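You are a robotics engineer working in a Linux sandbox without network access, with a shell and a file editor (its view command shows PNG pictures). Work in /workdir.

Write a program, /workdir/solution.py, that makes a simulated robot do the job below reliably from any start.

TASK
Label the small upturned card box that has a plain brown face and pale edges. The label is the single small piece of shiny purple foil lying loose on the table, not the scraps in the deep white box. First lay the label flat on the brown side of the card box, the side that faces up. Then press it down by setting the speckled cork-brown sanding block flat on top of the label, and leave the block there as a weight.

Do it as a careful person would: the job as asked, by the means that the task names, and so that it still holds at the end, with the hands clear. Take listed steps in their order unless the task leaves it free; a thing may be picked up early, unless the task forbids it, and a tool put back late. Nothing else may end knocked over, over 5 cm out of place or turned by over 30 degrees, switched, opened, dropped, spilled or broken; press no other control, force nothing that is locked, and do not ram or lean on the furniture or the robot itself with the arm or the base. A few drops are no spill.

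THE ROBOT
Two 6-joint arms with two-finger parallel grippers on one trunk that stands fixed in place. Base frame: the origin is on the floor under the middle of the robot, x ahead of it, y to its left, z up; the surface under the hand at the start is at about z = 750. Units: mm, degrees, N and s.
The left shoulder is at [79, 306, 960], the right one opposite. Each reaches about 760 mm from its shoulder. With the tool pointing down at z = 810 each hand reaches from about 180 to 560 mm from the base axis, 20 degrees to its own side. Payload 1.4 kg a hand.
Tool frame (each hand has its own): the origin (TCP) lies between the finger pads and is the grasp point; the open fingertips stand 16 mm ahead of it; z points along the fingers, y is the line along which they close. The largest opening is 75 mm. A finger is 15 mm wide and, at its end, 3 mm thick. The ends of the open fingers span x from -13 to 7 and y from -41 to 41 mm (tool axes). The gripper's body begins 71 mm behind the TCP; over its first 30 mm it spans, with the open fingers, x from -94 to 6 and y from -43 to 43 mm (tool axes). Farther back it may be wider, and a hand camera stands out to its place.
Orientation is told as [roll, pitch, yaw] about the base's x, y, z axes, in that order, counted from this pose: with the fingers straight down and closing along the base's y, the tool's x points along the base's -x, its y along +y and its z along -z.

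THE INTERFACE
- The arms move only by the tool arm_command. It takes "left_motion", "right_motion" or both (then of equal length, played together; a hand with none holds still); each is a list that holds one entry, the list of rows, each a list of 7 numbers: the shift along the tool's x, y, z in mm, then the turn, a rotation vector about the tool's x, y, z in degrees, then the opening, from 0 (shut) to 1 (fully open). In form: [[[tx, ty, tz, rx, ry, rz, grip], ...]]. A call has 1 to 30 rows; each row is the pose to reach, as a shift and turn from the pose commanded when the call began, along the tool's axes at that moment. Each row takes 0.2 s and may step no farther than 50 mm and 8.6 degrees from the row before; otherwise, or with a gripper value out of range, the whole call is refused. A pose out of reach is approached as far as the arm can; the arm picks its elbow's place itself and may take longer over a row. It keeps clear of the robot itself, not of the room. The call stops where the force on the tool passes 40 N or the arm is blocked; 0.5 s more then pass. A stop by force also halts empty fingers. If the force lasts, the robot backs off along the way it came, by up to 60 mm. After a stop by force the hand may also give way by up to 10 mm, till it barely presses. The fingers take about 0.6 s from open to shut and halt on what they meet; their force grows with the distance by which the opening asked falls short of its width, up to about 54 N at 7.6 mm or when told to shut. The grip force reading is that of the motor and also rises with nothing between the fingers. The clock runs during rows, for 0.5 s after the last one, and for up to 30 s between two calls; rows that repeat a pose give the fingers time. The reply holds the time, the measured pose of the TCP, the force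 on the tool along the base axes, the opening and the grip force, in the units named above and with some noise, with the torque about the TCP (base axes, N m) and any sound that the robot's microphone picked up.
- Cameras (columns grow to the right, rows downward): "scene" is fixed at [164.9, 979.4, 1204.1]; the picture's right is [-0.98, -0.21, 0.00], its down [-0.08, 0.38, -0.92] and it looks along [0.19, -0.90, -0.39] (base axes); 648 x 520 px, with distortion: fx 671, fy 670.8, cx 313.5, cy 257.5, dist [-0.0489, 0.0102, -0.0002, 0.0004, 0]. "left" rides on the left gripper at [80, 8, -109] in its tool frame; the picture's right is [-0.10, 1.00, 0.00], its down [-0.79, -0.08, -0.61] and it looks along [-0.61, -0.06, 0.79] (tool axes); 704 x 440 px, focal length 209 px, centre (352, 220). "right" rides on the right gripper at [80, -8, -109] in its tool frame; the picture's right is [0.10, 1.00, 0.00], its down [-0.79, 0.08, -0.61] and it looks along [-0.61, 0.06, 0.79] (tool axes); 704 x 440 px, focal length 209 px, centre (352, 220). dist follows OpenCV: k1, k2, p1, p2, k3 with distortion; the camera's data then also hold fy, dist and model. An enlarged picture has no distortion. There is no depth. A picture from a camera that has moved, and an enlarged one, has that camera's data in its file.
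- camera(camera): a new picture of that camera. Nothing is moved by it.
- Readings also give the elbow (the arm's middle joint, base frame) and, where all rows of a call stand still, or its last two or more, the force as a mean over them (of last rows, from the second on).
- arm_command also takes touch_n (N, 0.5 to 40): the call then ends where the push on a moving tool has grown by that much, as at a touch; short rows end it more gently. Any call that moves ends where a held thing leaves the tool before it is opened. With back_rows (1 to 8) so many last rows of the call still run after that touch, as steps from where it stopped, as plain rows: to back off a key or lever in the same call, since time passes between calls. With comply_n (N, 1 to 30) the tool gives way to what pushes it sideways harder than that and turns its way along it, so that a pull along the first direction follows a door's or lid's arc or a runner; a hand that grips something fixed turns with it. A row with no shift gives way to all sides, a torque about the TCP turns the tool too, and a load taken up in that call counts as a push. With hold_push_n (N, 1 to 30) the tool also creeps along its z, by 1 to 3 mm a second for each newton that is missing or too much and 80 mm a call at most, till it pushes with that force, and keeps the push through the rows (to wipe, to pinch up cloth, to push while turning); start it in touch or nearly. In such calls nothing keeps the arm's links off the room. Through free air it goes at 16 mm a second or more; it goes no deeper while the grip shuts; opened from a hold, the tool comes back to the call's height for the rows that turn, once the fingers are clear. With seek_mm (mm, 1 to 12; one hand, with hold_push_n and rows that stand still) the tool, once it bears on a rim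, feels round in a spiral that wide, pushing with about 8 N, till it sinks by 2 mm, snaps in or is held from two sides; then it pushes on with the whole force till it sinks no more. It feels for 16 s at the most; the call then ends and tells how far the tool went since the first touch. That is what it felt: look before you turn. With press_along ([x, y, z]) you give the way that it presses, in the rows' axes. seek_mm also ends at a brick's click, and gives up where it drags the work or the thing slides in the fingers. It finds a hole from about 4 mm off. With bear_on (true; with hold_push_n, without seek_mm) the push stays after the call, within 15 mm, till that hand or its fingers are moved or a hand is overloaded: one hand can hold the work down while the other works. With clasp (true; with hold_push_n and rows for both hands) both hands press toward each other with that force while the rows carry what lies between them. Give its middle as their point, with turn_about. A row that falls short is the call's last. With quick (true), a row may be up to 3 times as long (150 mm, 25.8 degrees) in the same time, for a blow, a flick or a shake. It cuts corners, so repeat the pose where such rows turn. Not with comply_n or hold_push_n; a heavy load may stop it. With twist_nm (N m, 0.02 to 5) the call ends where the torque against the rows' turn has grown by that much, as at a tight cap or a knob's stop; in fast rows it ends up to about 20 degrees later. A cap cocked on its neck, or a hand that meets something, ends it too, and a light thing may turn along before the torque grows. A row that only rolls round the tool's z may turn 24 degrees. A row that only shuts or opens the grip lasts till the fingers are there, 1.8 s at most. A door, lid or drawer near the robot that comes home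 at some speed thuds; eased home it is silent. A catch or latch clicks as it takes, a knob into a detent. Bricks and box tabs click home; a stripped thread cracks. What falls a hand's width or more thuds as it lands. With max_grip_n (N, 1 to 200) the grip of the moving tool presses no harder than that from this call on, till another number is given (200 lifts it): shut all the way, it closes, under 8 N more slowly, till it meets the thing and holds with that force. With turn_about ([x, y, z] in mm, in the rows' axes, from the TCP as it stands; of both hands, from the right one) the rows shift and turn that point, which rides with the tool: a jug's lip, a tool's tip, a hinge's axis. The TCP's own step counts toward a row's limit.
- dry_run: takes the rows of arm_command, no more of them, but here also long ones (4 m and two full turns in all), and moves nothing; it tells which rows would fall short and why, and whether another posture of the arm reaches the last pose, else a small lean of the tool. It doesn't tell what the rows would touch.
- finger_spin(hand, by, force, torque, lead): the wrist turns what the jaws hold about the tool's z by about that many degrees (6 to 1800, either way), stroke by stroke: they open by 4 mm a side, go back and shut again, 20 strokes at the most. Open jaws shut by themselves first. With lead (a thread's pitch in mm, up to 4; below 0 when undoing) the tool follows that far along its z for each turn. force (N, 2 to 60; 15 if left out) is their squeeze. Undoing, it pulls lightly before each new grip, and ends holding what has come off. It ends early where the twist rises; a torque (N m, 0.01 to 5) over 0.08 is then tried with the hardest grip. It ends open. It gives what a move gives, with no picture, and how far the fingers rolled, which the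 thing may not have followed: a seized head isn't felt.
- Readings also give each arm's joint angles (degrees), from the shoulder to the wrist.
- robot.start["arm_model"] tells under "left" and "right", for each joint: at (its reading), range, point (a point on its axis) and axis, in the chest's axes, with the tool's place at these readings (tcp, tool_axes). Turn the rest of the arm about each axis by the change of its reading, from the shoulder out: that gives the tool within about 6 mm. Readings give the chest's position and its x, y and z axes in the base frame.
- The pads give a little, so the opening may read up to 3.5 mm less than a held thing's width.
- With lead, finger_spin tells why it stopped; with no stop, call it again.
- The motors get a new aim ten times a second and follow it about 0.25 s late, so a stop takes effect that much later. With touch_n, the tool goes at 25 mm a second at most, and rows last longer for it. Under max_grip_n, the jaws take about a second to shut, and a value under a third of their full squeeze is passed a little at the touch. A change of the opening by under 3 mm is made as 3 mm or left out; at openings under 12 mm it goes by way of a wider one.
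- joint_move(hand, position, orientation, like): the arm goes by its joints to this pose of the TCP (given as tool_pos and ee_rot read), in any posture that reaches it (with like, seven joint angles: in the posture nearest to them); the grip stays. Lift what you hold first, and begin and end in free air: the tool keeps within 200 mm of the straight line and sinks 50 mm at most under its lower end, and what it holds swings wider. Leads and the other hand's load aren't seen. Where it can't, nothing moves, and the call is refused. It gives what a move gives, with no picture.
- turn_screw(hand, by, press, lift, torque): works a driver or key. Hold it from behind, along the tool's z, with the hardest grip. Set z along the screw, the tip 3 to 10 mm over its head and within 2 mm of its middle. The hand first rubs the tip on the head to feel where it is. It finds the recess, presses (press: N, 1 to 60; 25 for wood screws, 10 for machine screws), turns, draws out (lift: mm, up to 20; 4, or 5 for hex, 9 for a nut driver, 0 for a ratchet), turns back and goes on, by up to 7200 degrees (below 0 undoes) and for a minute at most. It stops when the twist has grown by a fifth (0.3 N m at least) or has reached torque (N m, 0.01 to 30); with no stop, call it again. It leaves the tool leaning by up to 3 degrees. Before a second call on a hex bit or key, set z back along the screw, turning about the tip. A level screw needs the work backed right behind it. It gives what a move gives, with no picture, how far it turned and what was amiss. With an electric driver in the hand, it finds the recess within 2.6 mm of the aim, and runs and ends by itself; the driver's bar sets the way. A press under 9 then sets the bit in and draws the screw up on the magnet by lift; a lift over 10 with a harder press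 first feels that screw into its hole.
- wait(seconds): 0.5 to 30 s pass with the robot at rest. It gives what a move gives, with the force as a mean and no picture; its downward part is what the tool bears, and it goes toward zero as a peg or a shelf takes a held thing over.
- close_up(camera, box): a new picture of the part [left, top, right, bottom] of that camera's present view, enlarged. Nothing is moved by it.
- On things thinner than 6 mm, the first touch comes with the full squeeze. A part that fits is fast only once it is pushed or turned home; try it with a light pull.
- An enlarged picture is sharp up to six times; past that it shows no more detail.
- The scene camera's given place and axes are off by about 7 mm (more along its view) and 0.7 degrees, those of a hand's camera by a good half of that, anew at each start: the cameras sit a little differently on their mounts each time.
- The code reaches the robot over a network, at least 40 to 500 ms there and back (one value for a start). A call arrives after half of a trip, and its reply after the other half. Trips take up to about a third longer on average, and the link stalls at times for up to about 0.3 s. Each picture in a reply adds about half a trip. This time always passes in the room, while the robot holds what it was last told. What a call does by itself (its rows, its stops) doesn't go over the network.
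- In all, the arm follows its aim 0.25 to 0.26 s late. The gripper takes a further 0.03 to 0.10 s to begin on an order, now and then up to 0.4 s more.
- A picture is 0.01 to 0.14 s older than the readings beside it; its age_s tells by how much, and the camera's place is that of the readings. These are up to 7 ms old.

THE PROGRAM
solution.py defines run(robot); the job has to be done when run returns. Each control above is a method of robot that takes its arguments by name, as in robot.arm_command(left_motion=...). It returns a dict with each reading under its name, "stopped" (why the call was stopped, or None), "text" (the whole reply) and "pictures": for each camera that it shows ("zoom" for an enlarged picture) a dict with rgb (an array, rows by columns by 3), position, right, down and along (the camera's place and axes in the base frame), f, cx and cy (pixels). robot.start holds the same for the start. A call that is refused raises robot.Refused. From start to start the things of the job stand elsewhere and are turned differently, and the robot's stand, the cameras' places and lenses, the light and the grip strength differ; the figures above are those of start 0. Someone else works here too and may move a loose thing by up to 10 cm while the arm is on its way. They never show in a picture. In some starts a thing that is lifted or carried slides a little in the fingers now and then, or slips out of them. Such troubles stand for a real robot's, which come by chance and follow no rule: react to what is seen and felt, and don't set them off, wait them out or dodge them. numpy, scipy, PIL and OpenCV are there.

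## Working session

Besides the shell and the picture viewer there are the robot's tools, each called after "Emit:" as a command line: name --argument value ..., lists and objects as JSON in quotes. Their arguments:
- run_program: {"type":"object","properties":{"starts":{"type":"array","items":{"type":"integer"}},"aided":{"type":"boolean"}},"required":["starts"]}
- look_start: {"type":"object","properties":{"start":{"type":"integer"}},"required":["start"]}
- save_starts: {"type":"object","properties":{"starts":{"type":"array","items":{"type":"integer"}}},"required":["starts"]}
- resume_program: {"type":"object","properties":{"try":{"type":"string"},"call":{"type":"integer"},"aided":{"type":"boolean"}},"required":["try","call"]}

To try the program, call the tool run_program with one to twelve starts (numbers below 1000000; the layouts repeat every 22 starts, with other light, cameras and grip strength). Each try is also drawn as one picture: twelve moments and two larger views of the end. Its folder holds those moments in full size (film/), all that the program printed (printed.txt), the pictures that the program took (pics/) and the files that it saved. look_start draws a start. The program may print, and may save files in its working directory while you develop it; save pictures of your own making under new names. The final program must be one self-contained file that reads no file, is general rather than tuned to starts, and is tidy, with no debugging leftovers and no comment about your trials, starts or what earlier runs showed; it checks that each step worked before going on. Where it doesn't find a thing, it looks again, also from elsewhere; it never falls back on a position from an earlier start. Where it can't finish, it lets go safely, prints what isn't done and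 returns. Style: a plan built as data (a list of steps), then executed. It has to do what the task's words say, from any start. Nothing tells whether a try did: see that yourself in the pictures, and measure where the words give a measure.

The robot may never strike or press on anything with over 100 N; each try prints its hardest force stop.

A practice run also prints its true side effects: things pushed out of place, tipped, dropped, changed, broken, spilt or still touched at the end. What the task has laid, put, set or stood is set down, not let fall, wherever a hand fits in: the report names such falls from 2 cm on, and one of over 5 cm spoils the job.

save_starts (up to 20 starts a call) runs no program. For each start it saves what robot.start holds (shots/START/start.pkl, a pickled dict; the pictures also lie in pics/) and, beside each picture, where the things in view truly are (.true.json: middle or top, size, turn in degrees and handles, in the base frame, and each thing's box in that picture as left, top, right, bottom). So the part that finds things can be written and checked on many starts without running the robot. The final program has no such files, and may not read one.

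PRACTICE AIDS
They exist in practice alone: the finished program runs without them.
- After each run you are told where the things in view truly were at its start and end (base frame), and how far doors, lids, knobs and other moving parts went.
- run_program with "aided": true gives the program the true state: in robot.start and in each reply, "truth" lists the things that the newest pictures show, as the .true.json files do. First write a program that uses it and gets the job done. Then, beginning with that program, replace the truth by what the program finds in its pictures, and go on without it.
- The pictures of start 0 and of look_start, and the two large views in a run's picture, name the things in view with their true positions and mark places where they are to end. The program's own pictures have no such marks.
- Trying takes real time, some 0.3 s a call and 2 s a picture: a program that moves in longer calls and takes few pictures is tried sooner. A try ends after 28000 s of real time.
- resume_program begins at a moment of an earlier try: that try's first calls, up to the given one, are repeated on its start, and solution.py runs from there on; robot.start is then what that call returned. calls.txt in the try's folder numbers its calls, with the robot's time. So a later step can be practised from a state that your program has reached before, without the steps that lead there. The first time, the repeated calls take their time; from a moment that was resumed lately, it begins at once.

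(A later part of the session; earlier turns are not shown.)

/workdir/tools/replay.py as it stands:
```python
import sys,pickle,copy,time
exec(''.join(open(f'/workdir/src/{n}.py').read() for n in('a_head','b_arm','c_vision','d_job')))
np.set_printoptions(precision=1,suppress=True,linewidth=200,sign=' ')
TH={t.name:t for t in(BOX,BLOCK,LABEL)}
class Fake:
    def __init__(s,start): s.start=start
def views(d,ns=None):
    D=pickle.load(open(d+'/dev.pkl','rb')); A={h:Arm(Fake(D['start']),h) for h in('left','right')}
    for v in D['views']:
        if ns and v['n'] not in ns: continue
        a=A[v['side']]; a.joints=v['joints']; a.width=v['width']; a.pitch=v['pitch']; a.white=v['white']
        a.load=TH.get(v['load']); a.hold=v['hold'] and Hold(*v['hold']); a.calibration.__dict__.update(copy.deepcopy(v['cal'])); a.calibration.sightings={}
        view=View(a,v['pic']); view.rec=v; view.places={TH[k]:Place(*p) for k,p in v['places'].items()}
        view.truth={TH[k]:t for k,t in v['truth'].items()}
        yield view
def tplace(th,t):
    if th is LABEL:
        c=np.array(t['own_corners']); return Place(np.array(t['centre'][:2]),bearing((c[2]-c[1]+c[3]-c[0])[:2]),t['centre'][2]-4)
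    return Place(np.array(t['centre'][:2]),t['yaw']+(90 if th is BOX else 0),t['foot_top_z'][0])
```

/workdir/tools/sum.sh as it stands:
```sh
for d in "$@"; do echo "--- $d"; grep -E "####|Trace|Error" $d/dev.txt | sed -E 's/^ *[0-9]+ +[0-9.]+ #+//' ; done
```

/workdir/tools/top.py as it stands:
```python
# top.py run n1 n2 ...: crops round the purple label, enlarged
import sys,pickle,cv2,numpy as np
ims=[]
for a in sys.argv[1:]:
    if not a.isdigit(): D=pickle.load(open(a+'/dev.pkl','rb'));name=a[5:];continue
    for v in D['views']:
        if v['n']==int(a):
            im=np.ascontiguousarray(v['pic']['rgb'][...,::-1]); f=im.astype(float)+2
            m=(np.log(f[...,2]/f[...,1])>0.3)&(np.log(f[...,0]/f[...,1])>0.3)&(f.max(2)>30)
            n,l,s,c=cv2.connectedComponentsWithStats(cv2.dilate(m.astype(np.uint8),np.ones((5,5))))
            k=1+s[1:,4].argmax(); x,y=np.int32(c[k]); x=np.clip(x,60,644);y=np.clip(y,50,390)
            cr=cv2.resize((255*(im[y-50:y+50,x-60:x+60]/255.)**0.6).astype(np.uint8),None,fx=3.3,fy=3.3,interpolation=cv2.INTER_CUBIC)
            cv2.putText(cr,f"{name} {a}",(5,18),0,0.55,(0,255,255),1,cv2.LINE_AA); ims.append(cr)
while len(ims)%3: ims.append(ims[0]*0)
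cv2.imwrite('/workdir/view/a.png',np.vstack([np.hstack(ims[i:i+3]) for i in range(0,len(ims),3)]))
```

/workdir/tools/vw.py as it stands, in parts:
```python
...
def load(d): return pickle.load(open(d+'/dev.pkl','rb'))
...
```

View /workdir/view/a.png

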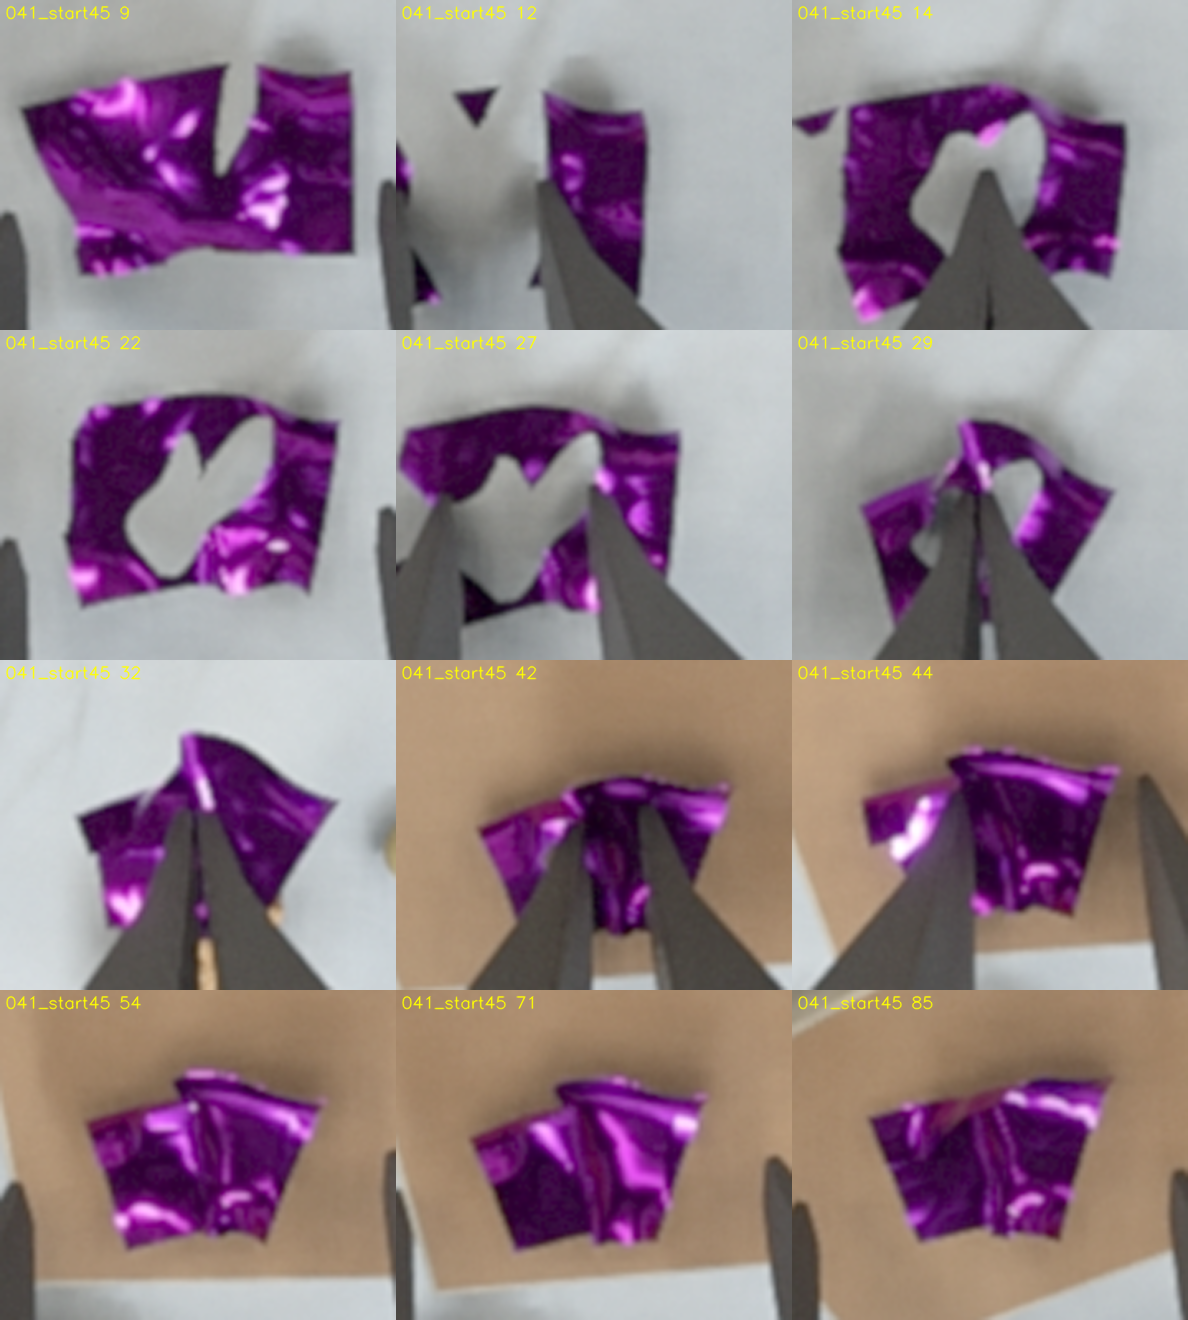

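```bash
cd /workdir; cat tools/pinches.py; python3 tools/pinches.py runs/03[3-9]* runs/041* 2>&1 | cut -c1-170 | tail -70
```

```text
import re,sys,glob,numpy as np
for d in sys.argv[1:]:
    try: T=open(d+'/dev.txt').read().split('\n')
    except Exception: continue
    for i,l in enumerate(T):
        if ' grip 0.0 ' not in l: continue
        j=max(k for k in range(i) if ' grip ' in T[k]); mv=[k for k in range(j,i) if ' move ' in T[k]]
        if not mv: continue
        f=lambda s:np.array(re.search(r'foil\[(\d+), (-?\d+)',s).groups(),float)
        yaw=float(re.search(r' y(-?\d+) p',T[mv[-1]])[1]); e=np.array(re.search(r'err \[([^\]]*)\]',T[mv[-1]])[1].split(),float)
        pos=np.array(re.search(r'\[([^\]]*)\] foil',l)[1].split(),float); goal=np.array(re.search(r'move \[([^\]]*)\]',T[mv[-1]])[1].split(),float)+e
        c=np.array([-np.sin(np.radians(yaw)),np.cos(np.radians(yaw))])
        w=float(re.search(r' w ([\d.-]+)',l)[1]); o=re.search(r' o([\d.]+)',l)[1]; L=re.search(r'L(\d+/\d+)',l)[1]
        lk=max(k for k in range(i) if 'LOOK' in T[k]); b=re.search(r'b (\[[^\]]*\])',T[lk])[1]
        hd=np.degrees(np.arctan2(pos[1]-300,pos[0]-60))
        print('%-12s %s rel%4.0f sp%4.1f pr%4.1f w%4.1f shift%5.1f hand%5.1f L%s o%s b%s %s'%(d[5:],l[:3],(yaw-hd+180)%360-180,float(re.search(r'grip ([\d.]+)',T[j])[1]),e[2],w,(f(l)-f(T[j]))@c,(pos-goal)[:2]@c,L,o,b,'MISS' if w<0.4 else ''))
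033_start30   12 rel -47 sp31.0 pr12.3 w 0.0 shift 11.6 hand  0.4 L65/57 o1.00 b[ 1.3  3.6  4.1] MISS
033_start30   25 rel -63 sp28.0 pr12.6 w 1.6 shift  3.9 hand  1.7 L48/37 o0.72 b[ 1.4  3.5  3.2] 
033_start35   12 rel -14 sp31.0 pr13.1 w 1.4 shift  2.7 hand -1.3 L48/48 o0.81 b[-2.1 -2.4  1. ] 
033_start48   13 rel -13 sp31.0 pr12.6 w 1.5 shift  2.6 hand  0.6 L40/37 o0.52 b[ 2.5 -0.   3.1] 
033_start56   12 rel -13 sp31.0 pr12.4 w 1.4 shift  2.6 hand -0.3 L50/40 o0.67 b[ 0.1 -1.6  1.4] 
034_start23   12 rel  -9 sp31.0 pr12.8 w 1.6 shift  1.3 hand  0.4 L30/34 o0.59 b[-1.9  0.5 -0.4] 
034_start30   12 rel -46 sp31.0 pr12.2 w 0.0 shift  9.4 hand -0.8 L62/56 o0.99 b[ 1.3  3.6  3.8] MISS
034_start30   23 rel -48 sp28.0 pr11.9 w 1.6 shift  1.8 hand  0.3 L29/29 o0.50 b[ 1.5  3.5  2.6] 
034_start35   12 rel -12 sp31.0 pr13.1 w 1.4 shift  1.8 hand -2.0 L49/49 o0.80 b[-2.1 -2.4  1. ] 
034_start48   13 rel -13 sp31.0 pr12.9 w 1.5 shift  2.2 hand  0.9 L39/32 o0.55 b[ 2.5 -0.   3.1] 
034_start56   12 rel -13 sp31.0 pr12.4 w 1.4 shift  0.8 hand -0.7 L37/34 o0.62 b[-0.1 -1.1  1.3] 
035_start23   12 rel  -9 sp27.0 pr 9.2 w 1.6 shift -1.3 hand -0.4 L48/39 o0.71 b[-1.9  0.6 -0.7] 
035_start30   12 rel -46 sp27.0 pr 9.0 w 1.6 shift  1.2 hand  0.5 L64/35 o0.73 b[ 1.2  3.5  4.3] 
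035_start35   12 rel -12 sp27.0 pr 9.0 w 0.0 shift  8.1 hand  0.2 L61/64 o1.00 b[-2.1 -2.3  0.8] MISS
035_start35   23 rel -14 sp27.0 pr10.3 w 1.6 shift -3.4 hand -2.2 L38/20 o0.48 b[-2.2 -2.7 -1.8] 
035_start48   14 rel -10 sp27.0 pr 9.0 w 1.5 shift -1.8 hand -0.7 L45/36 o0.68 b[ 2.5 -0.1  3.2] 
035_start56   12 rel -12 sp27.0 pr 8.8 w 0.0 shift 13.9 hand  2.0 L66/65 o1.00 b[ 0.1 -1.7  1.5] MISS
035_start56   23 rel -17 sp27.0 pr10.1 w 0.0 shift 13.4 hand -1.0 L64/66 o1.00 b[ 0.1 -2.1 -0.8] MISS
035_start56   34 rel -18 sp27.0 pr10.3 w 1.1 shift  2.1 hand  0.1 L62/40 o0.73 b[ 0.1 -2.2 -0.5] 
036_start30   14 rel -46 sp15.0 pr-2.2 w 1.6 shift -4.2 hand  0.0 L41/41 o0.65 b[ 1.3  3.5  4. ] 
036_start35   14 rel -13 sp15.0 pr 1.5 w 0.8 shift  1.8 hand  0.5 L27/50 o0.75 b[-2.1 -2.5  0.8] 
036_start35   29 rel   7 sp15.0 pr-2.5 w 0.0 shift -0.6 hand -1.1 L45/55 o0.93 b[-2.2 -2.8 -1.9] MISS
036_start35   43 rel  24 sp15.0 pr-2.1 w 1.1 shift  1.3 hand -0.3 L42/40 o0.74 b[-2.2 -3.  -2.2] 
036_start48   14 rel -12 sp15.0 pr-1.6 w 1.5 shift  0.9 hand  1.1 L48/36 o0.71 b[ 2.5 -0.1  2.9] 
036_start56   14 rel -13 sp15.0 pr 0.8 w 1.3 shift  2.2 hand -0.2 L38/48 o0.72 b[ 0.1 -1.7  1.5] 
037_start40   13 rel -43 sp28.0 pr 6.9 w 1.6 shift  3.2 hand  1.8 L47/37 o0.66 b[-0.5 -2.6  0.2] 
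037_start41   13 rel -38 sp28.0 pr 7.2 w 1.5 shift  3.2 hand  2.8 L46/44 o0.68 b[-1.4 -3.5 -0.8] 
037_start42   12 rel -62 sp28.0 pr 5.1 w 1.3 shift  3.2 hand  2.0 L46/40 o0.67 b[-1.8  3.1 -0.7] 
037_start43   12 rel -37 sp28.0 pr 5.4 w 1.4 shift -0.5 hand  0.4 L47/40 o0.68 b[ 0.5  1.1  1.1] 
037_start45   12 rel  -8 sp28.0 pr 9.1 w 1.4 shift  0.0 hand  0.2 L42/45 o0.66 b[-0.9  0.1  0.5] 
037_start46   12 rel -36 sp28.0 pr 6.5 w 1.5 shift -1.8 hand  0.9 L29/38 o0.55 b[ 0.4  1.4  3. ] 
037_start52   12 rel -45 sp28.0 pr 5.8 w 0.0 shift 15.2 hand  0.2 L66/66 o1.00 b[ 1.7  4.4  1.3] MISS
037_start52   23 rel -44 sp27.0 pr 7.3 w 0.0 shift 14.4 hand  1.5 L66/66 o1.00 b[ 1.8  4.4  1.1] MISS
037_start52   35 rel -45 sp28.0 pr13.2 w 0.0 shift  8.1 hand -0.8 L44/55 o0.93 b[ 1.7  4.3  1.3] MISS
037_start52   50 rel -46 sp31.0 pr16.1 w 1.5 shift  0.4 hand -2.4 L37/41 o0.55 b[ 1.6  4.5  1.5] 
037_start57   14 rel -10 sp28.0 pr 8.9 w 0.0 shift  2.6 hand -2.5 L47/44 o0.77 b[-1.7 -1.6  1.9] MISS
037_start57   25 rel -20 sp27.0 pr 7.5 w 1.4 shift  4.9 hand -1.0 L45/46 o0.75 b[-1.9 -2.  -1.6] 
038_start34   12 rel -14 sp28.0 pr 7.6 w 0.8 shift  1.8 hand -0.7 L38/42 o0.72 b[ 1.  -2.3  1.6] 
038_start43   12 rel -37 sp28.0 pr 5.1 w 1.4 shift  0.5 hand  0.7 L42/37 o0.67 b[ 0.5  1.   1. ] 
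038_start45   12 rel  -9 sp28.0 pr 8.8 w 1.4 shift  0.0 hand -0.4 L42/40 o0.68 b[-0.9  0.1 -0. ] 
038_start47   14 rel -40 sp28.0 pr 7.6 w 1.7 shift  1.7 hand  0.3 L45/42 o0.76 b[-2.6  0.4  0.4] 
038_start55   12 rel -24 sp28.0 pr 6.4 w 1.4 shift  3.6 hand  0.1 L50/51 o0.83 b[-0.4 -1.5  1.1] 
038_start59   15 rel -33 sp28.0 pr 5.0 w 1.7 shift  2.8 hand  0.3 L36/48 o0.68 b[-0.1  1.5 -2.2] 
038_start60   12 rel -27 sp28.0 pr 7.1 w 1.4 shift  1.3 hand  0.7 L31/39 o0.64 b[ 0.3 -5.  -1.2] 
038_start61   12 rel  -9 sp28.0 pr 7.1 w 1.7 shift -1.5 hand -1.3 L56/21 o0.66 b[-1.3  2.8  1.3] 
039_start38   12 rel -26 sp28.0 pr 7.2 w 1.4 shift  4.0 hand  0.6 L37/38 o0.68 b[-0.4 -5.5 -1.4] 
039_start45   12 rel  -9 sp28.0 pr 9.3 w 1.9 shift -1.3 hand -0.6 L41/38 o0.65 b[-0.9  0.1  0.7] 
039_start46   12 rel -36 sp28.0 pr 7.1 w 0.0 shift  4.9 hand -1.3 L64/60 o0.99 b[ 0.4  1.4  3.3] MISS
039_start46   23 rel -40 sp27.0 pr 7.2 w 1.1 shift  6.4 hand -0.7 L64/48 o0.86 b[ 0.9  1.6  1.2] 
039_start46   49 rel -47 sp28.0 pr 6.3 w 1.3 shift  4.3 hand  0.2 L48/32 o0.61 b[ 0.9  1.6 -0.3] 
039_start47   12 rel -40 sp28.0 pr 7.3 w 1.7 shift  2.9 hand  1.2 L40/33 o0.66 b[-2.6  0.3  0.3] 
039_start56   12 rel -14 sp28.0 pr 7.7 w 0.0 shift 14.8 hand  0.6 L69/65 o1.00 b[ 0.2 -1.7  1.6] MISS
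039_start56   25 rel -15 sp27.0 pr 7.5 w 0.0 shift 14.8 hand  0.5 L68/68 o1.00 b[ 0.1 -2.1 -0.6] MISS
039_start56   38 rel -19 sp28.0 pr11.1 w 0.0 shift 11.2 hand -1.7 L68/67 o1.00 b[ 0.1 -2.2 -0.7] MISS
039_start56   49 rel -25 sp31.0 pr14.1 w 1.5 shift  2.5 hand  1.5 L47/34 o0.60 b[ 0.2 -2.4 -0.5] 
039_start57   12 rel -10 sp28.0 pr 8.7 w 1.4 shift  0.4 hand -1.4 L48/40 o0.71 b[-1.8 -1.6  1.9] 
041_start34   13 rel -14 sp28.0 pr 7.6 w 1.4 shift  0.9 hand -0.4 L49/31 o0.63 b[ 0.9 -2.2  1.6] 
041_start45   13 rel  -9 sp28.0 pr 8.8 w 0.0 shift -4.0 hand  1.6 L66/55 o0.94 b[-0.9  0.2 -0.1] MISS
041_start45   28 rel   0 sp28.0 pr 6.4 w 1.7 shift -1.2 hand  0.0 L45/31 o0.64 b[-1.  -0.5 -3.4] 
041_start46   13 rel -36 sp28.0 pr 6.7 w 1.3 shift  1.4 hand  1.7 L40/47 o0.71 b[ 0.5  1.4  3.1] 
041_start47   13 rel -39 sp28.0 pr 7.3 w 1.4 shift  4.3 hand  2.6 L46/33 o0.62 b[-2.6  0.5  0.4] 
041_start52   13 rel -44 sp28.0 pr 5.9 w 0.0 shift  9.4 hand -0.2 L63/61 o1.00 b[ 1.6  4.5  1.6] MISS
041_start52   29 rel -46 sp28.0 pr 6.6 w 1.6 shift  2.2 hand  0.5 L35/37 o0.61 b[ 1.7  4.4  1.8] 
041_start56   13 rel -13 sp28.0 pr 7.4 w 1.4 shift  2.2 hand -0.0 L36/39 o0.64 b[ 0.2 -1.8  1.4] 
```

```bash
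cd /workdir; sh tools/sum.sh runs/041* | grep -E "^---|RUB|END|RESYNC|!!!|Error" | sed -E 's/ z\[[^]]*\]//; s/ ft\[.*//; s/#### //; s/foil\[[^]]*\]//' | cut -c1-130; cat tools/rolls.py; python3 tools/rolls.py runs/040* | cut -c1-150 | head -60
```

```text
--- runs/041_start34
 RUB 28>0 roll -0.6 meas -0.6 true share -0.0 seen -0.1 gain -27 hand 0  L49/31 W43/39 y14 o0.63
 RUB 12>36 roll -0.7 meas -0.6 true share -0.6 seen -0.8 gain 6 hand 6  L57/52 W42/45 y57 o0.85
 RUB 31>51 roll -1.2 meas -0.9 true share 0.8 seen 0.9 gain 0 hand -5  L58/54 W44/49 y60 o0.86
 RUB 29>49 roll -0.6 meas -0.3 true share 0.8 seen 0.9 gain 0 hand -4  L60/46 W47/48 y62 o0.86
 RUB 28>48 roll 0.1 meas 0.1 true share -0.2 seen -0.0 gain 7 hand 2  L54/65 W48/50 y59 o0.98
 END t130  L54/66 W47/49 y61 o0.96 card[264.0, 207.0, 784.0] y153.0
--- runs/041_start45
 RUB 28>0 roll -0.6 meas -0.4 true share 0.4 seen 0.4 gain -6 hand 0  L66/55 W48/35 y34 o0.94
!!!!! pick up the label Setback('the fingertips slid over the label')  L66/55 W47/46 y41 o1.00
 RUB 28>0 roll -0.3 meas -0.3 true share -0.0 seen 0.2 gain -24 hand -1  L45/31 W27/46 y40 o0.64
 RUB 12>36 roll -0.2 meas -0.4 true share -0.9 seen -0.9 gain 0 hand -0  L51/33 W28/43 y93 o0.57
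 RUB 22>42 roll -0.8 meas -1.1 true share -0.2 seen -0.0 gain 3 hand 0  L51/36 W27/43 y92 o0.61
 RUB 21>41 roll -0.8 meas -0.8 true share 0.1 seen 0.0 gain 1 hand -1  L55/35 W25/41 y68 o0.61
 RUB 24>44 roll -0.8 meas -0.6 true share 0.9 seen 0.7 gain 0 hand -1  L55/37 W24/42 y54 o0.62
 RUB 23>43 roll -0.3 meas 0.1 true share 0.6 seen 0.2 gain 0 hand -1  L55/37 W25/43 y54 o0.62
 RUB 23>43 roll -0.1 meas -0.1 true share -0.1 seen -0.1 gain 3 hand -1  L45/52 W24/20 y44 o0.57
 RUB 21>41 roll -0.2 meas -0.1 true share 0.9 seen 0.7 gain -0 hand -1  L48/51 W25/17 y57 o0.59
 END t314  L48/51 W24/17 y57 o0.61 card[336.0, 166.0, 784.0] y174.0
--- runs/041_start46
 RUB 28>0 roll -0.6 meas -0.5 true share -0.1 seen 0.1 gain -23 hand 2  L40/47 W47/47 y20 o0.71
 RUB 12>36 roll -0.5 meas -0.3 true share 0.3 seen 0.4 gain 11 hand 2  L50/62 W45/46 y11 o0.84
 RUB 31>51 roll -0.2 meas 0.1 true share -0.8 seen -0.6 gain 1 hand 1  L50/61 W46/48 y8 o0.92
 RUB 31>51 roll -0.6 meas -0.2 true share 0.7 seen 0.5 gain -0 hand 3  L49/60 W47/49 y1 o0.88
 RUB 30>50 roll -0.3 meas 0.1 true share -0.5 seen -0.3 gain 1 hand 2  L49/63 W47/48 y-5 o0.84
 RUB 31>51 roll -0.5 meas -0.1 true share 0.9 seen 0.9 gain 1 hand 1  L48/63 W47/49 y-6 o0.90
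 RUB 31>51 roll 0.2 meas 0.3 true share -1.0 seen -0.8 gain -0 hand 3  L48/62 W47/48 y-6 o0.90
 RUB 31>51 roll -0.4 meas 0.1 true share 0.8 seen 0.4 gain 1 hand 2  L47/64 W48/49 y-7 o0.82
 END t336  L48/63 W48/49 y-7 o0.82 card[435.0, 332.0, 784.0] y101.0
--- runs/041_start47
 RUB 28>0 roll -0.6 meas -0.9 true share 0.1 seen -0.2 gain -28 hand 4  L46/33 W50/32 y30 o0.62
 RUB 12>36 roll -0.7 meas -1.1 true share 0.7 seen 0.8 gain 4 hand -5  L58/45 W49/31 y129 o0.83
 RUB 28>48 roll -0.2 meas -0.3 true share 0.7 seen 0.9 gain 6 hand -5  L54/56 W49/36 y101 o0.79
 RUB 28>48 roll 0.5 meas 0.5 true share -0.8 seen -0.4 gain 2 hand 3  L59/53 W48/45 y96 o0.86
 RUB 29>49 roll 0.3 meas 0.3 true share -0.7 seen -0.6 gain 2 hand 2  L58/61 W48/47 y97 o0.90
 RUB 32>52 roll -0.2 meas -0.0 true share 0.9 seen 0.9 gain 0 hand -4  L58/59 W47/47 y95 o0.89
 RUB 32>52 roll 0.4 meas 0.4 true share -1.0 seen -0.9 gain 0 hand 2  L57/60 W49/46 y104 o0.92
 RUB 31>51 roll -0.3 meas -0.3 true share 0.8 seen 0.9 gain 0 hand -2  L59/60 W49/46 y102 o0.93
 END t240  L59/59 W48/47 y103 o0.92 card[443.0, 363.0, 784.0] y34.0
--- runs/041_start52
 RUB 28>0 roll -0.6 meas -0.4 true share -0.6 seen -0.7 gain -4 hand 0  L63/61 W45/48 y25 o1.00
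!!!!! pick up the label Setback('the fingertips slid over the label')  L66/64 W45/47 y25 o1.00
 RUB 28>0 roll -1.1 meas -0.9 true share 0.0 seen 0.0 gain -30 hand 1  L35/37 W47/49 y17 o0.61
 RUB 12>36 roll -1.1 meas -0.8 true share -0.4 seen -0.8 gain 9 hand 4  L53/53 W45/45 y79 o0.80
 RUB 27>47 roll -1.6 meas -1.6 true share -0.7 seen -0.7 gain 3 hand 3  L52/60 W48/44 y82 o0.84
 RUB 31>51 roll -2.1 meas -1.9 true share 1.0 seen 0.9 gain -1 hand -2  L50/57 W48/48 y83 o0.86
 RUB 29>49 roll -1.5 meas -1.5 true share -0.9 seen -0.7 gain 0 hand 3  L52/59 W48/46 y82 o0.90
 RUB 31>51 roll -2.0 meas -1.9 true share 0.9 seen 0.8 gain 0 hand -2  L51/59 W49/48 y81 o0.86
 RUB 30>50 roll -1.4 meas -1.4 true share -0.9 seen -0.9 gain 1 hand 3  L52/61 W49/47 y82 o0.86
 RUB 33>53 roll -2.0 meas -2.0 true share 1.0 seen 0.6 gain -0 hand -1  L51/60 W47/48 y79 o0.86
 END t242  L51/61 W49/48 y82 o0.94 card[437.0, 332.0, 784.0] y-3.0
--- runs/041_start56
 RUB 28>0 roll -0.6 meas -0.6 true share -0.2 seen -0.2 gain -32 hand 1  L36/39 W35/45 y2 o0.64
 RUB 12>36 roll -0.7 meas -0.8 true share -0.4 seen -0.6 gain 9 hand 5  L57/50 W35/48 y48 o0.90
 RUB 33>53 roll -1.1 meas -1.0 true share 0.6 seen 1.0 gain 5 hand -4  L57/58 W42/48 y51 o0.89
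 RUB 32>52 roll -0.4 meas -0.2 true share 0.8 seen 0.8 gain 2 hand -3  L64/56 W47/50 y54 o0.97
 END t98  L64/56 W48/49 y53 o0.98 card[264.0, 208.0, 784.0] y153.0
import re,sys; sys.path.insert(0,'tools')
from replay import *
P=[];S=[]
for d in sys.argv[1:]:
    try: T=open(d+'/dev.txt').read().split('\n'); D=pickle.load(open(d+'/dev.pkl','rb'))
    except Exception: continue
    G=D['log']; a=Arm(Fake(D['start']),'left')
    def foil(n):
        for k in range(n,-1,-1):
            for t in G[k].get('truth') or []:
                if t['name']=='offcut of foil' and t['centre'][2]<900: return np.array(t['own_corners'],float),t['lies_open']
    def axes(n):
        v=[v for v in D['views'] if v['n']<=n and v['side']=='left'][-1]
        a.calibration.__dict__.update(copy.deepcopy(v['cal'])); a._take(G[n]); return a.pose()[1]
    for i,l in enumerate(T):
        m=re.match(r' *(\d+) +[\d.]+ l grip ([\d.]+) w ([-\d.]+)',l)
        if not m: continue
        k=i-1 if 'v5' in T[i-1] else i-2
        if 'v5' not in T[k]: continue
        n=int(m[1]); e=np.array(re.search(r'err \[([^\]]*)\]',T[k])[1].split(),float)
        kind='P' if float(m[2])==0 else 'S' if 35<float(m[2])<60 and e[2]>8 else None
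        if not kind: continue
        A0,A1=axes(n-1),axes(n); c=A0[:2,1]
        (p,oa),(q,ob)=foil(n-1),foil(n)
        hand=(np.array(G[n]['left_tool_pos'])-np.array(G[n-1]['left_tool_pos']))[:2]@c
        pa,pb=np.sort(p[:,:2]@c),np.sort(q[:,:2]@c); dm,dp=pb[:2].mean()-pa[:2].mean(),pb[2:].mean()-pa[2:].mean()
        rel=wrap(a.yaw-a.heading(a.position))
        (P if kind=='P' else S).append((np.degrees(A0[2,1]),np.degrees(A1[2,1]),np.degrees(A0[2,0]),rel,(dm+dp)/2-hand,dp-dm,pa[2:].mean()-pa[:2].mean(),e[:2]@c,hand,d[5:],n))
print('PINCH roll0 roll1 pitch rel shift gain len laterr hand')
for r in sorted(P): print(' '.join('%5.1f'%x for x in r[:9]),*r[9:])
S=np.array([r[:9] for r in S]); print('STROKES',len(S))
for lo,hi in zip([-9,-3,-2,-1.25,-.5,.5,1.25,2,3],[-3,-2,-1.25,-.5,.5,1.25,2,3,9]):
    k=(S[:,0]>=lo)&(S[:,0]<hi)
    if k.any(): print(lo,hi,k.sum(),'shift %.1f'%S[k,4].mean(),'gain %.1f'%S[k,5].mean(),'len %.0f'%S[k,6].mean(),'roll1 %.1f'%S[k,1].mean(), 'lat %.1f'%S[k,7].mean(), np.sort(S[k,4]).round().astype(int)[::max(1,k.sum()//10)])
PINCH roll0 roll1 pitch rel shift gain len laterr hand
STROKES 0Traceback (most recent call last):
  File "/workdir/tools/rolls.py", line 33, in <module>
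    k=(S[:,0]>=lo)&(S[:,0]<hi)
       ~^^^^^
IndexError: too many indices for array: array is 1-dimensional, but 2 were indexed
```

```bash
cd /workdir; ls -t tools; for f in $(ls -tr tools/x*.py); do echo "== $f"; grep -m3 -E "^\s*#|\"\"\"" $f | cut -c1-160; done; ls runs | cut -c1-3 | uniq -c | tr '\n' ' '
```

```text
x21.py
dev.py
x20.py
rolls.py
strokes.py
pinches.py
free.py
errs.py
x7.py
x6.py
pin.py
x5.py
top.py
x4.py
lags.py
x3.py
x2.py
x1.py
foil.py
held.py
spk.py
replay.py
creep.py
vw.py
mover.py
v.py
sum.sh
pinch.py
pin.sh
tipcal.py
xh.py
ed.py
build.sh
reach.py
tips.py
offline.py
maps.py
ba2.py
ba.py
pnp.py
e5.py
kin_inc.py
kin.py
e4.py
e3.py
proj.py
e2.py
base.py
mont.py
e1.py
sheet.py
overview.py
== tools/xh.py
== tools/x1.py
# experiment: pinch variants with close-ups
== tools/x2.py
# experiment: edge pinch with close-ups
== tools/x3.py
# experiment: quick pinch
== tools/x4.py
== tools/x5.py
== tools/x6.py
== tools/x7.py
== tools/x20.py
== tools/x21.py
      1 003       1 004       1 005       1 006       3 007       1 008       1 009       1 010       2 011       4 012       3 013       1 014       2 015       4 016       6 017       3 018       3 019       1 020       4 021       3 022       3 023       5 024       6 025       3 026       6 027       1 028       1 029       2 030       4 031       6 032       4 033       5 034       5 035       4 036       8 037       8 038       6 039       6 040       6 041 
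```

```bash
cd /workdir; python3 - <<'E'
import pickle,json
D=pickle.load(open('runs/041_start45/dev.pkl','rb'))
for t in D['start']['truth']:
    if 'foil' in t['name']: print(json.dumps(t)[:900]); print()
E
for r in runs/03[0-9]*; do [ -f $r/dev.txt ] && echo "$r $(grep '#### END' $r/dev.txt | sed -E 's/ z\[[^]]*\]//; s/card.*//; s/.*END//')"; done | cut -c6-90
```

```text
{"name": "offcut of foil", "centre": [325.0, -45.0, 754.0], "corners": [[367.0, -50.0, 756.0], [342.0, -9.0, 760.0], [283.0, -39.0, 761.0], [306.0, -81.0, 754.0]], "top_z": 761.0, "own_corners": [[283.0, -39.0, 761.0], [306.0, -81.0, 754.0], [367.0, -50.0, 756.0], [342.0, -9.0, 760.0]], "lies_open": 1.0}

030_start30  t40 foil[410, 244, 753] L54/53 W45/40 y75 o0.93 
030_start35  t40 foil[283, 68, 756] L54/55 W49/36 y21 o0.79 
031_start23  t41 foil[335, -36, 753] L66/66 W47/47 y28 o1.00 
031_start30  t32 foil[426, 207, 753] L61/63 W45/47 y23 o1.00 
031_start35  t35 foil[273, 55, 752] L67/64 W46/48 y25 o1.00 
031_start39  t49 foil[328, 296, 823] L56/53 W45/42 y34 o0.85 
032_start30  t229 foil[439, 318, 819] L52/62 W48/49 y105 o0.92 
032_start44  t208 foil[420, 441, 819] L64/56 W49/48 y17 o0.97 
032_start48  t240 foil[355, 240, 819] L50/66 W49/49 y28 o0.93 
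032_start56  t250 foil[276, 230, 819] L47/59 W49/49 y48 o0.85 
032_start58  t108 foil[339, 265, 819] L69/65 W49/50 y2 o1.00 
032_start62  t190 foil[373, 442, 819] L66/58 W49/48 y53 o1.00 
033_start30  t219 foil[429, 322, 821] L53/49 W48/49 y61 o0.85 
033_start35  t249 foil[262, 261, 823] L69/58 W49/46 y10 o0.99 
033_start48  t244 foil[362, 243, 821] L60/63 W46/45 y39 o0.98 
033_start56  t182 foil[269, 209, 821] L68/53 W49/44 y53 o0.97 
034_start23  t262 foil[337, 157, 821] L62/58 W47/48 y89 o0.93 
034_start30  t192 foil[426, 326, 823] L47/55 W1/21 y122 o0.42 
034_start35  t249 foil[263, 261, 821] L55/53 W50/49 y10 o0.87 
034_start48  t237 foil[365, 248, 822] L57/56 W45/45 y45 o0.87 
034_start56  t63 foil[272, -65, 755] L66/59 W49/38 y26 o0.87 
035_start23  t78 foil[338, 154, 823] L53/47 W46/45 y79 o0.82 
035_start30  t56 foil[426, 327, 823] L66/49 W43/43 y87 o0.86 
035_start35  t89 foil[278, 254, 827] L50/32 W42/46 y-21 o0.74 
035_start48  t75 foil[402, 304, 824] L61/57 W44/41 y54 o0.95 
035_start56  t94 foil[269, 217, 823] L66/45 W41/46 y55 o0.83 
036_start30  t56 foil[434, 325, 823] L47/47 W48/44 y86 o0.75 
036_start35  t113 foil[257, 257, 824] L55/49 W37/46 y-2 o0.88 
036_start48  t70 foil[368, 231, 823] L50/56 W46/46 y47 o0.85 
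036_start56  t57 foil[260, 196, 823] L47/52 W39/48 y63 o0.83 
037_start40  t141 foil[387, 440, 819] L67/60 W49/42 y63 o1.00 
037_start41  t152 foil[397, 415, 819] L66/62 W49/49 y76 o1.00 
037_start42  t409 foil[306, 508, 819] L63/63 W48/50 y28 o1.00 
037_start43  t280 foil[429, 422, 822] L56/48 W48/47 y179 o0.77 
037_start45  t535 foil[326, 165, 822] L49/52 W45/48 y59 o0.79 
037_start46  t337 foil[432, 335, 819] L63/50 W48/48 y-2 o0.90 
037_start52  t394 foil[436, 324, 819] L44/59 W48/37 y78 o0.84 
037_start57  t164 foil[262, 252, 819] L64/59 W47/50 y-0 o0.98 
038_start34  t324 foil[267, 210, 819] L61/49 W50/50 y64 o0.89 
038_start43  t332 foil[422, 418, 819] L67/58 W48/48 y-168 o1.00 
038_start45  t194 foil[335, 166, 822] L54/63 W47/49 y86 o0.92 
038_start47  t125 foil[445, 363, 823] L64/64 W46/39 y123 o0.95 
038_start55  t304 foil[319, 273, 819] L67/64 W49/51 y83 o1.00 
038_start59  t181 foil[421, 380, 819] L68/65 W48/50 y62 o1.00 
038_start60  t186 foil[413, 273, 819] L70/61 W50/49 y37 o1.00 
038_start61  t326 foil[384, 339, 819] L65/49 W49/47 y6 o0.87 
039_start38  t211 foil[414, 273, 819] L69/62 W50/49 y51 o1.00 
039_start45  t338 foil[339, 166, 819] L49/64 W49/49 y84 o0.93 
039_start46  t524 foil[426, 336, 819] L62/57 W46/50 y-6 o0.93 
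039_start47  t361 foil[450, 355, 819] L54/65 W46/49 y120 o0.97 
039_start56  t361 foil[266, 209, 819] L63/38 W47/46 y48 o0.78 
039_start57  t255 foil[325, 236, 819] L67/62 W50/49 y-6 o1.00 
```

```bash
cd /workdir; grep -E "RUB" runs/041_start46/dev.txt | cut -c1-150; n=$(grep RUB runs/041_start46/dev.txt | awk '{print $1-2, $1}' | sed -n 2,7p | tr '\n' ' '); python3 tools/top.py runs/041_start46 $n
```

```text
 14  25.7 #### RUB 28>0 roll -0.6 meas -0.5 true share -0.1 seen 0.1 gain -23 hand 2 foil[376, 156, 753] L40/47 W47/47 y20 o0.71
 29  57.2 #### RUB 12>36 roll -0.5 meas -0.3 true share 0.3 seen 0.4 gain 11 hand 2 foil[443, 330, 822] L50/62 W45/46 y11 o0.84
 47  90.1 #### RUB 31>51 roll -0.2 meas 0.1 true share -0.8 seen -0.6 gain 1 hand 1 foil[438, 325, 822] L50/61 W46/48 y8 o0.92
 65 122.5 #### RUB 31>51 roll -0.6 meas -0.2 true share 0.7 seen 0.5 gain -0 hand 3 foil[451, 330, 822] L49/60 W47/49 y1 o0.88
 97 185.0 #### RUB 30>50 roll -0.3 meas 0.1 true share -0.5 seen -0.3 gain 1 hand 2 foil[437, 328, 822] L49/63 W47/48 y-5 o0.84
115 223.5 #### RUB 31>51 roll -0.5 meas -0.1 true share 0.9 seen 0.9 gain 1 hand 1 foil[450, 332, 822] L48/63 W47/49 y-6 o0.90
151 295.3 #### RUB 31>51 roll 0.2 meas 0.3 true share -1.0 seen -0.8 gain -0 hand 3 foil[432, 332, 822] L48/62 W47/48 y-6 o0.90
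169 329.2 #### RUB 31>51 roll -0.4 meas 0.1 true share 0.8 seen 0.4 gain 1 hand 2 foil[445, 334, 822] L47/64 W48/49 y-7 o0.82
```

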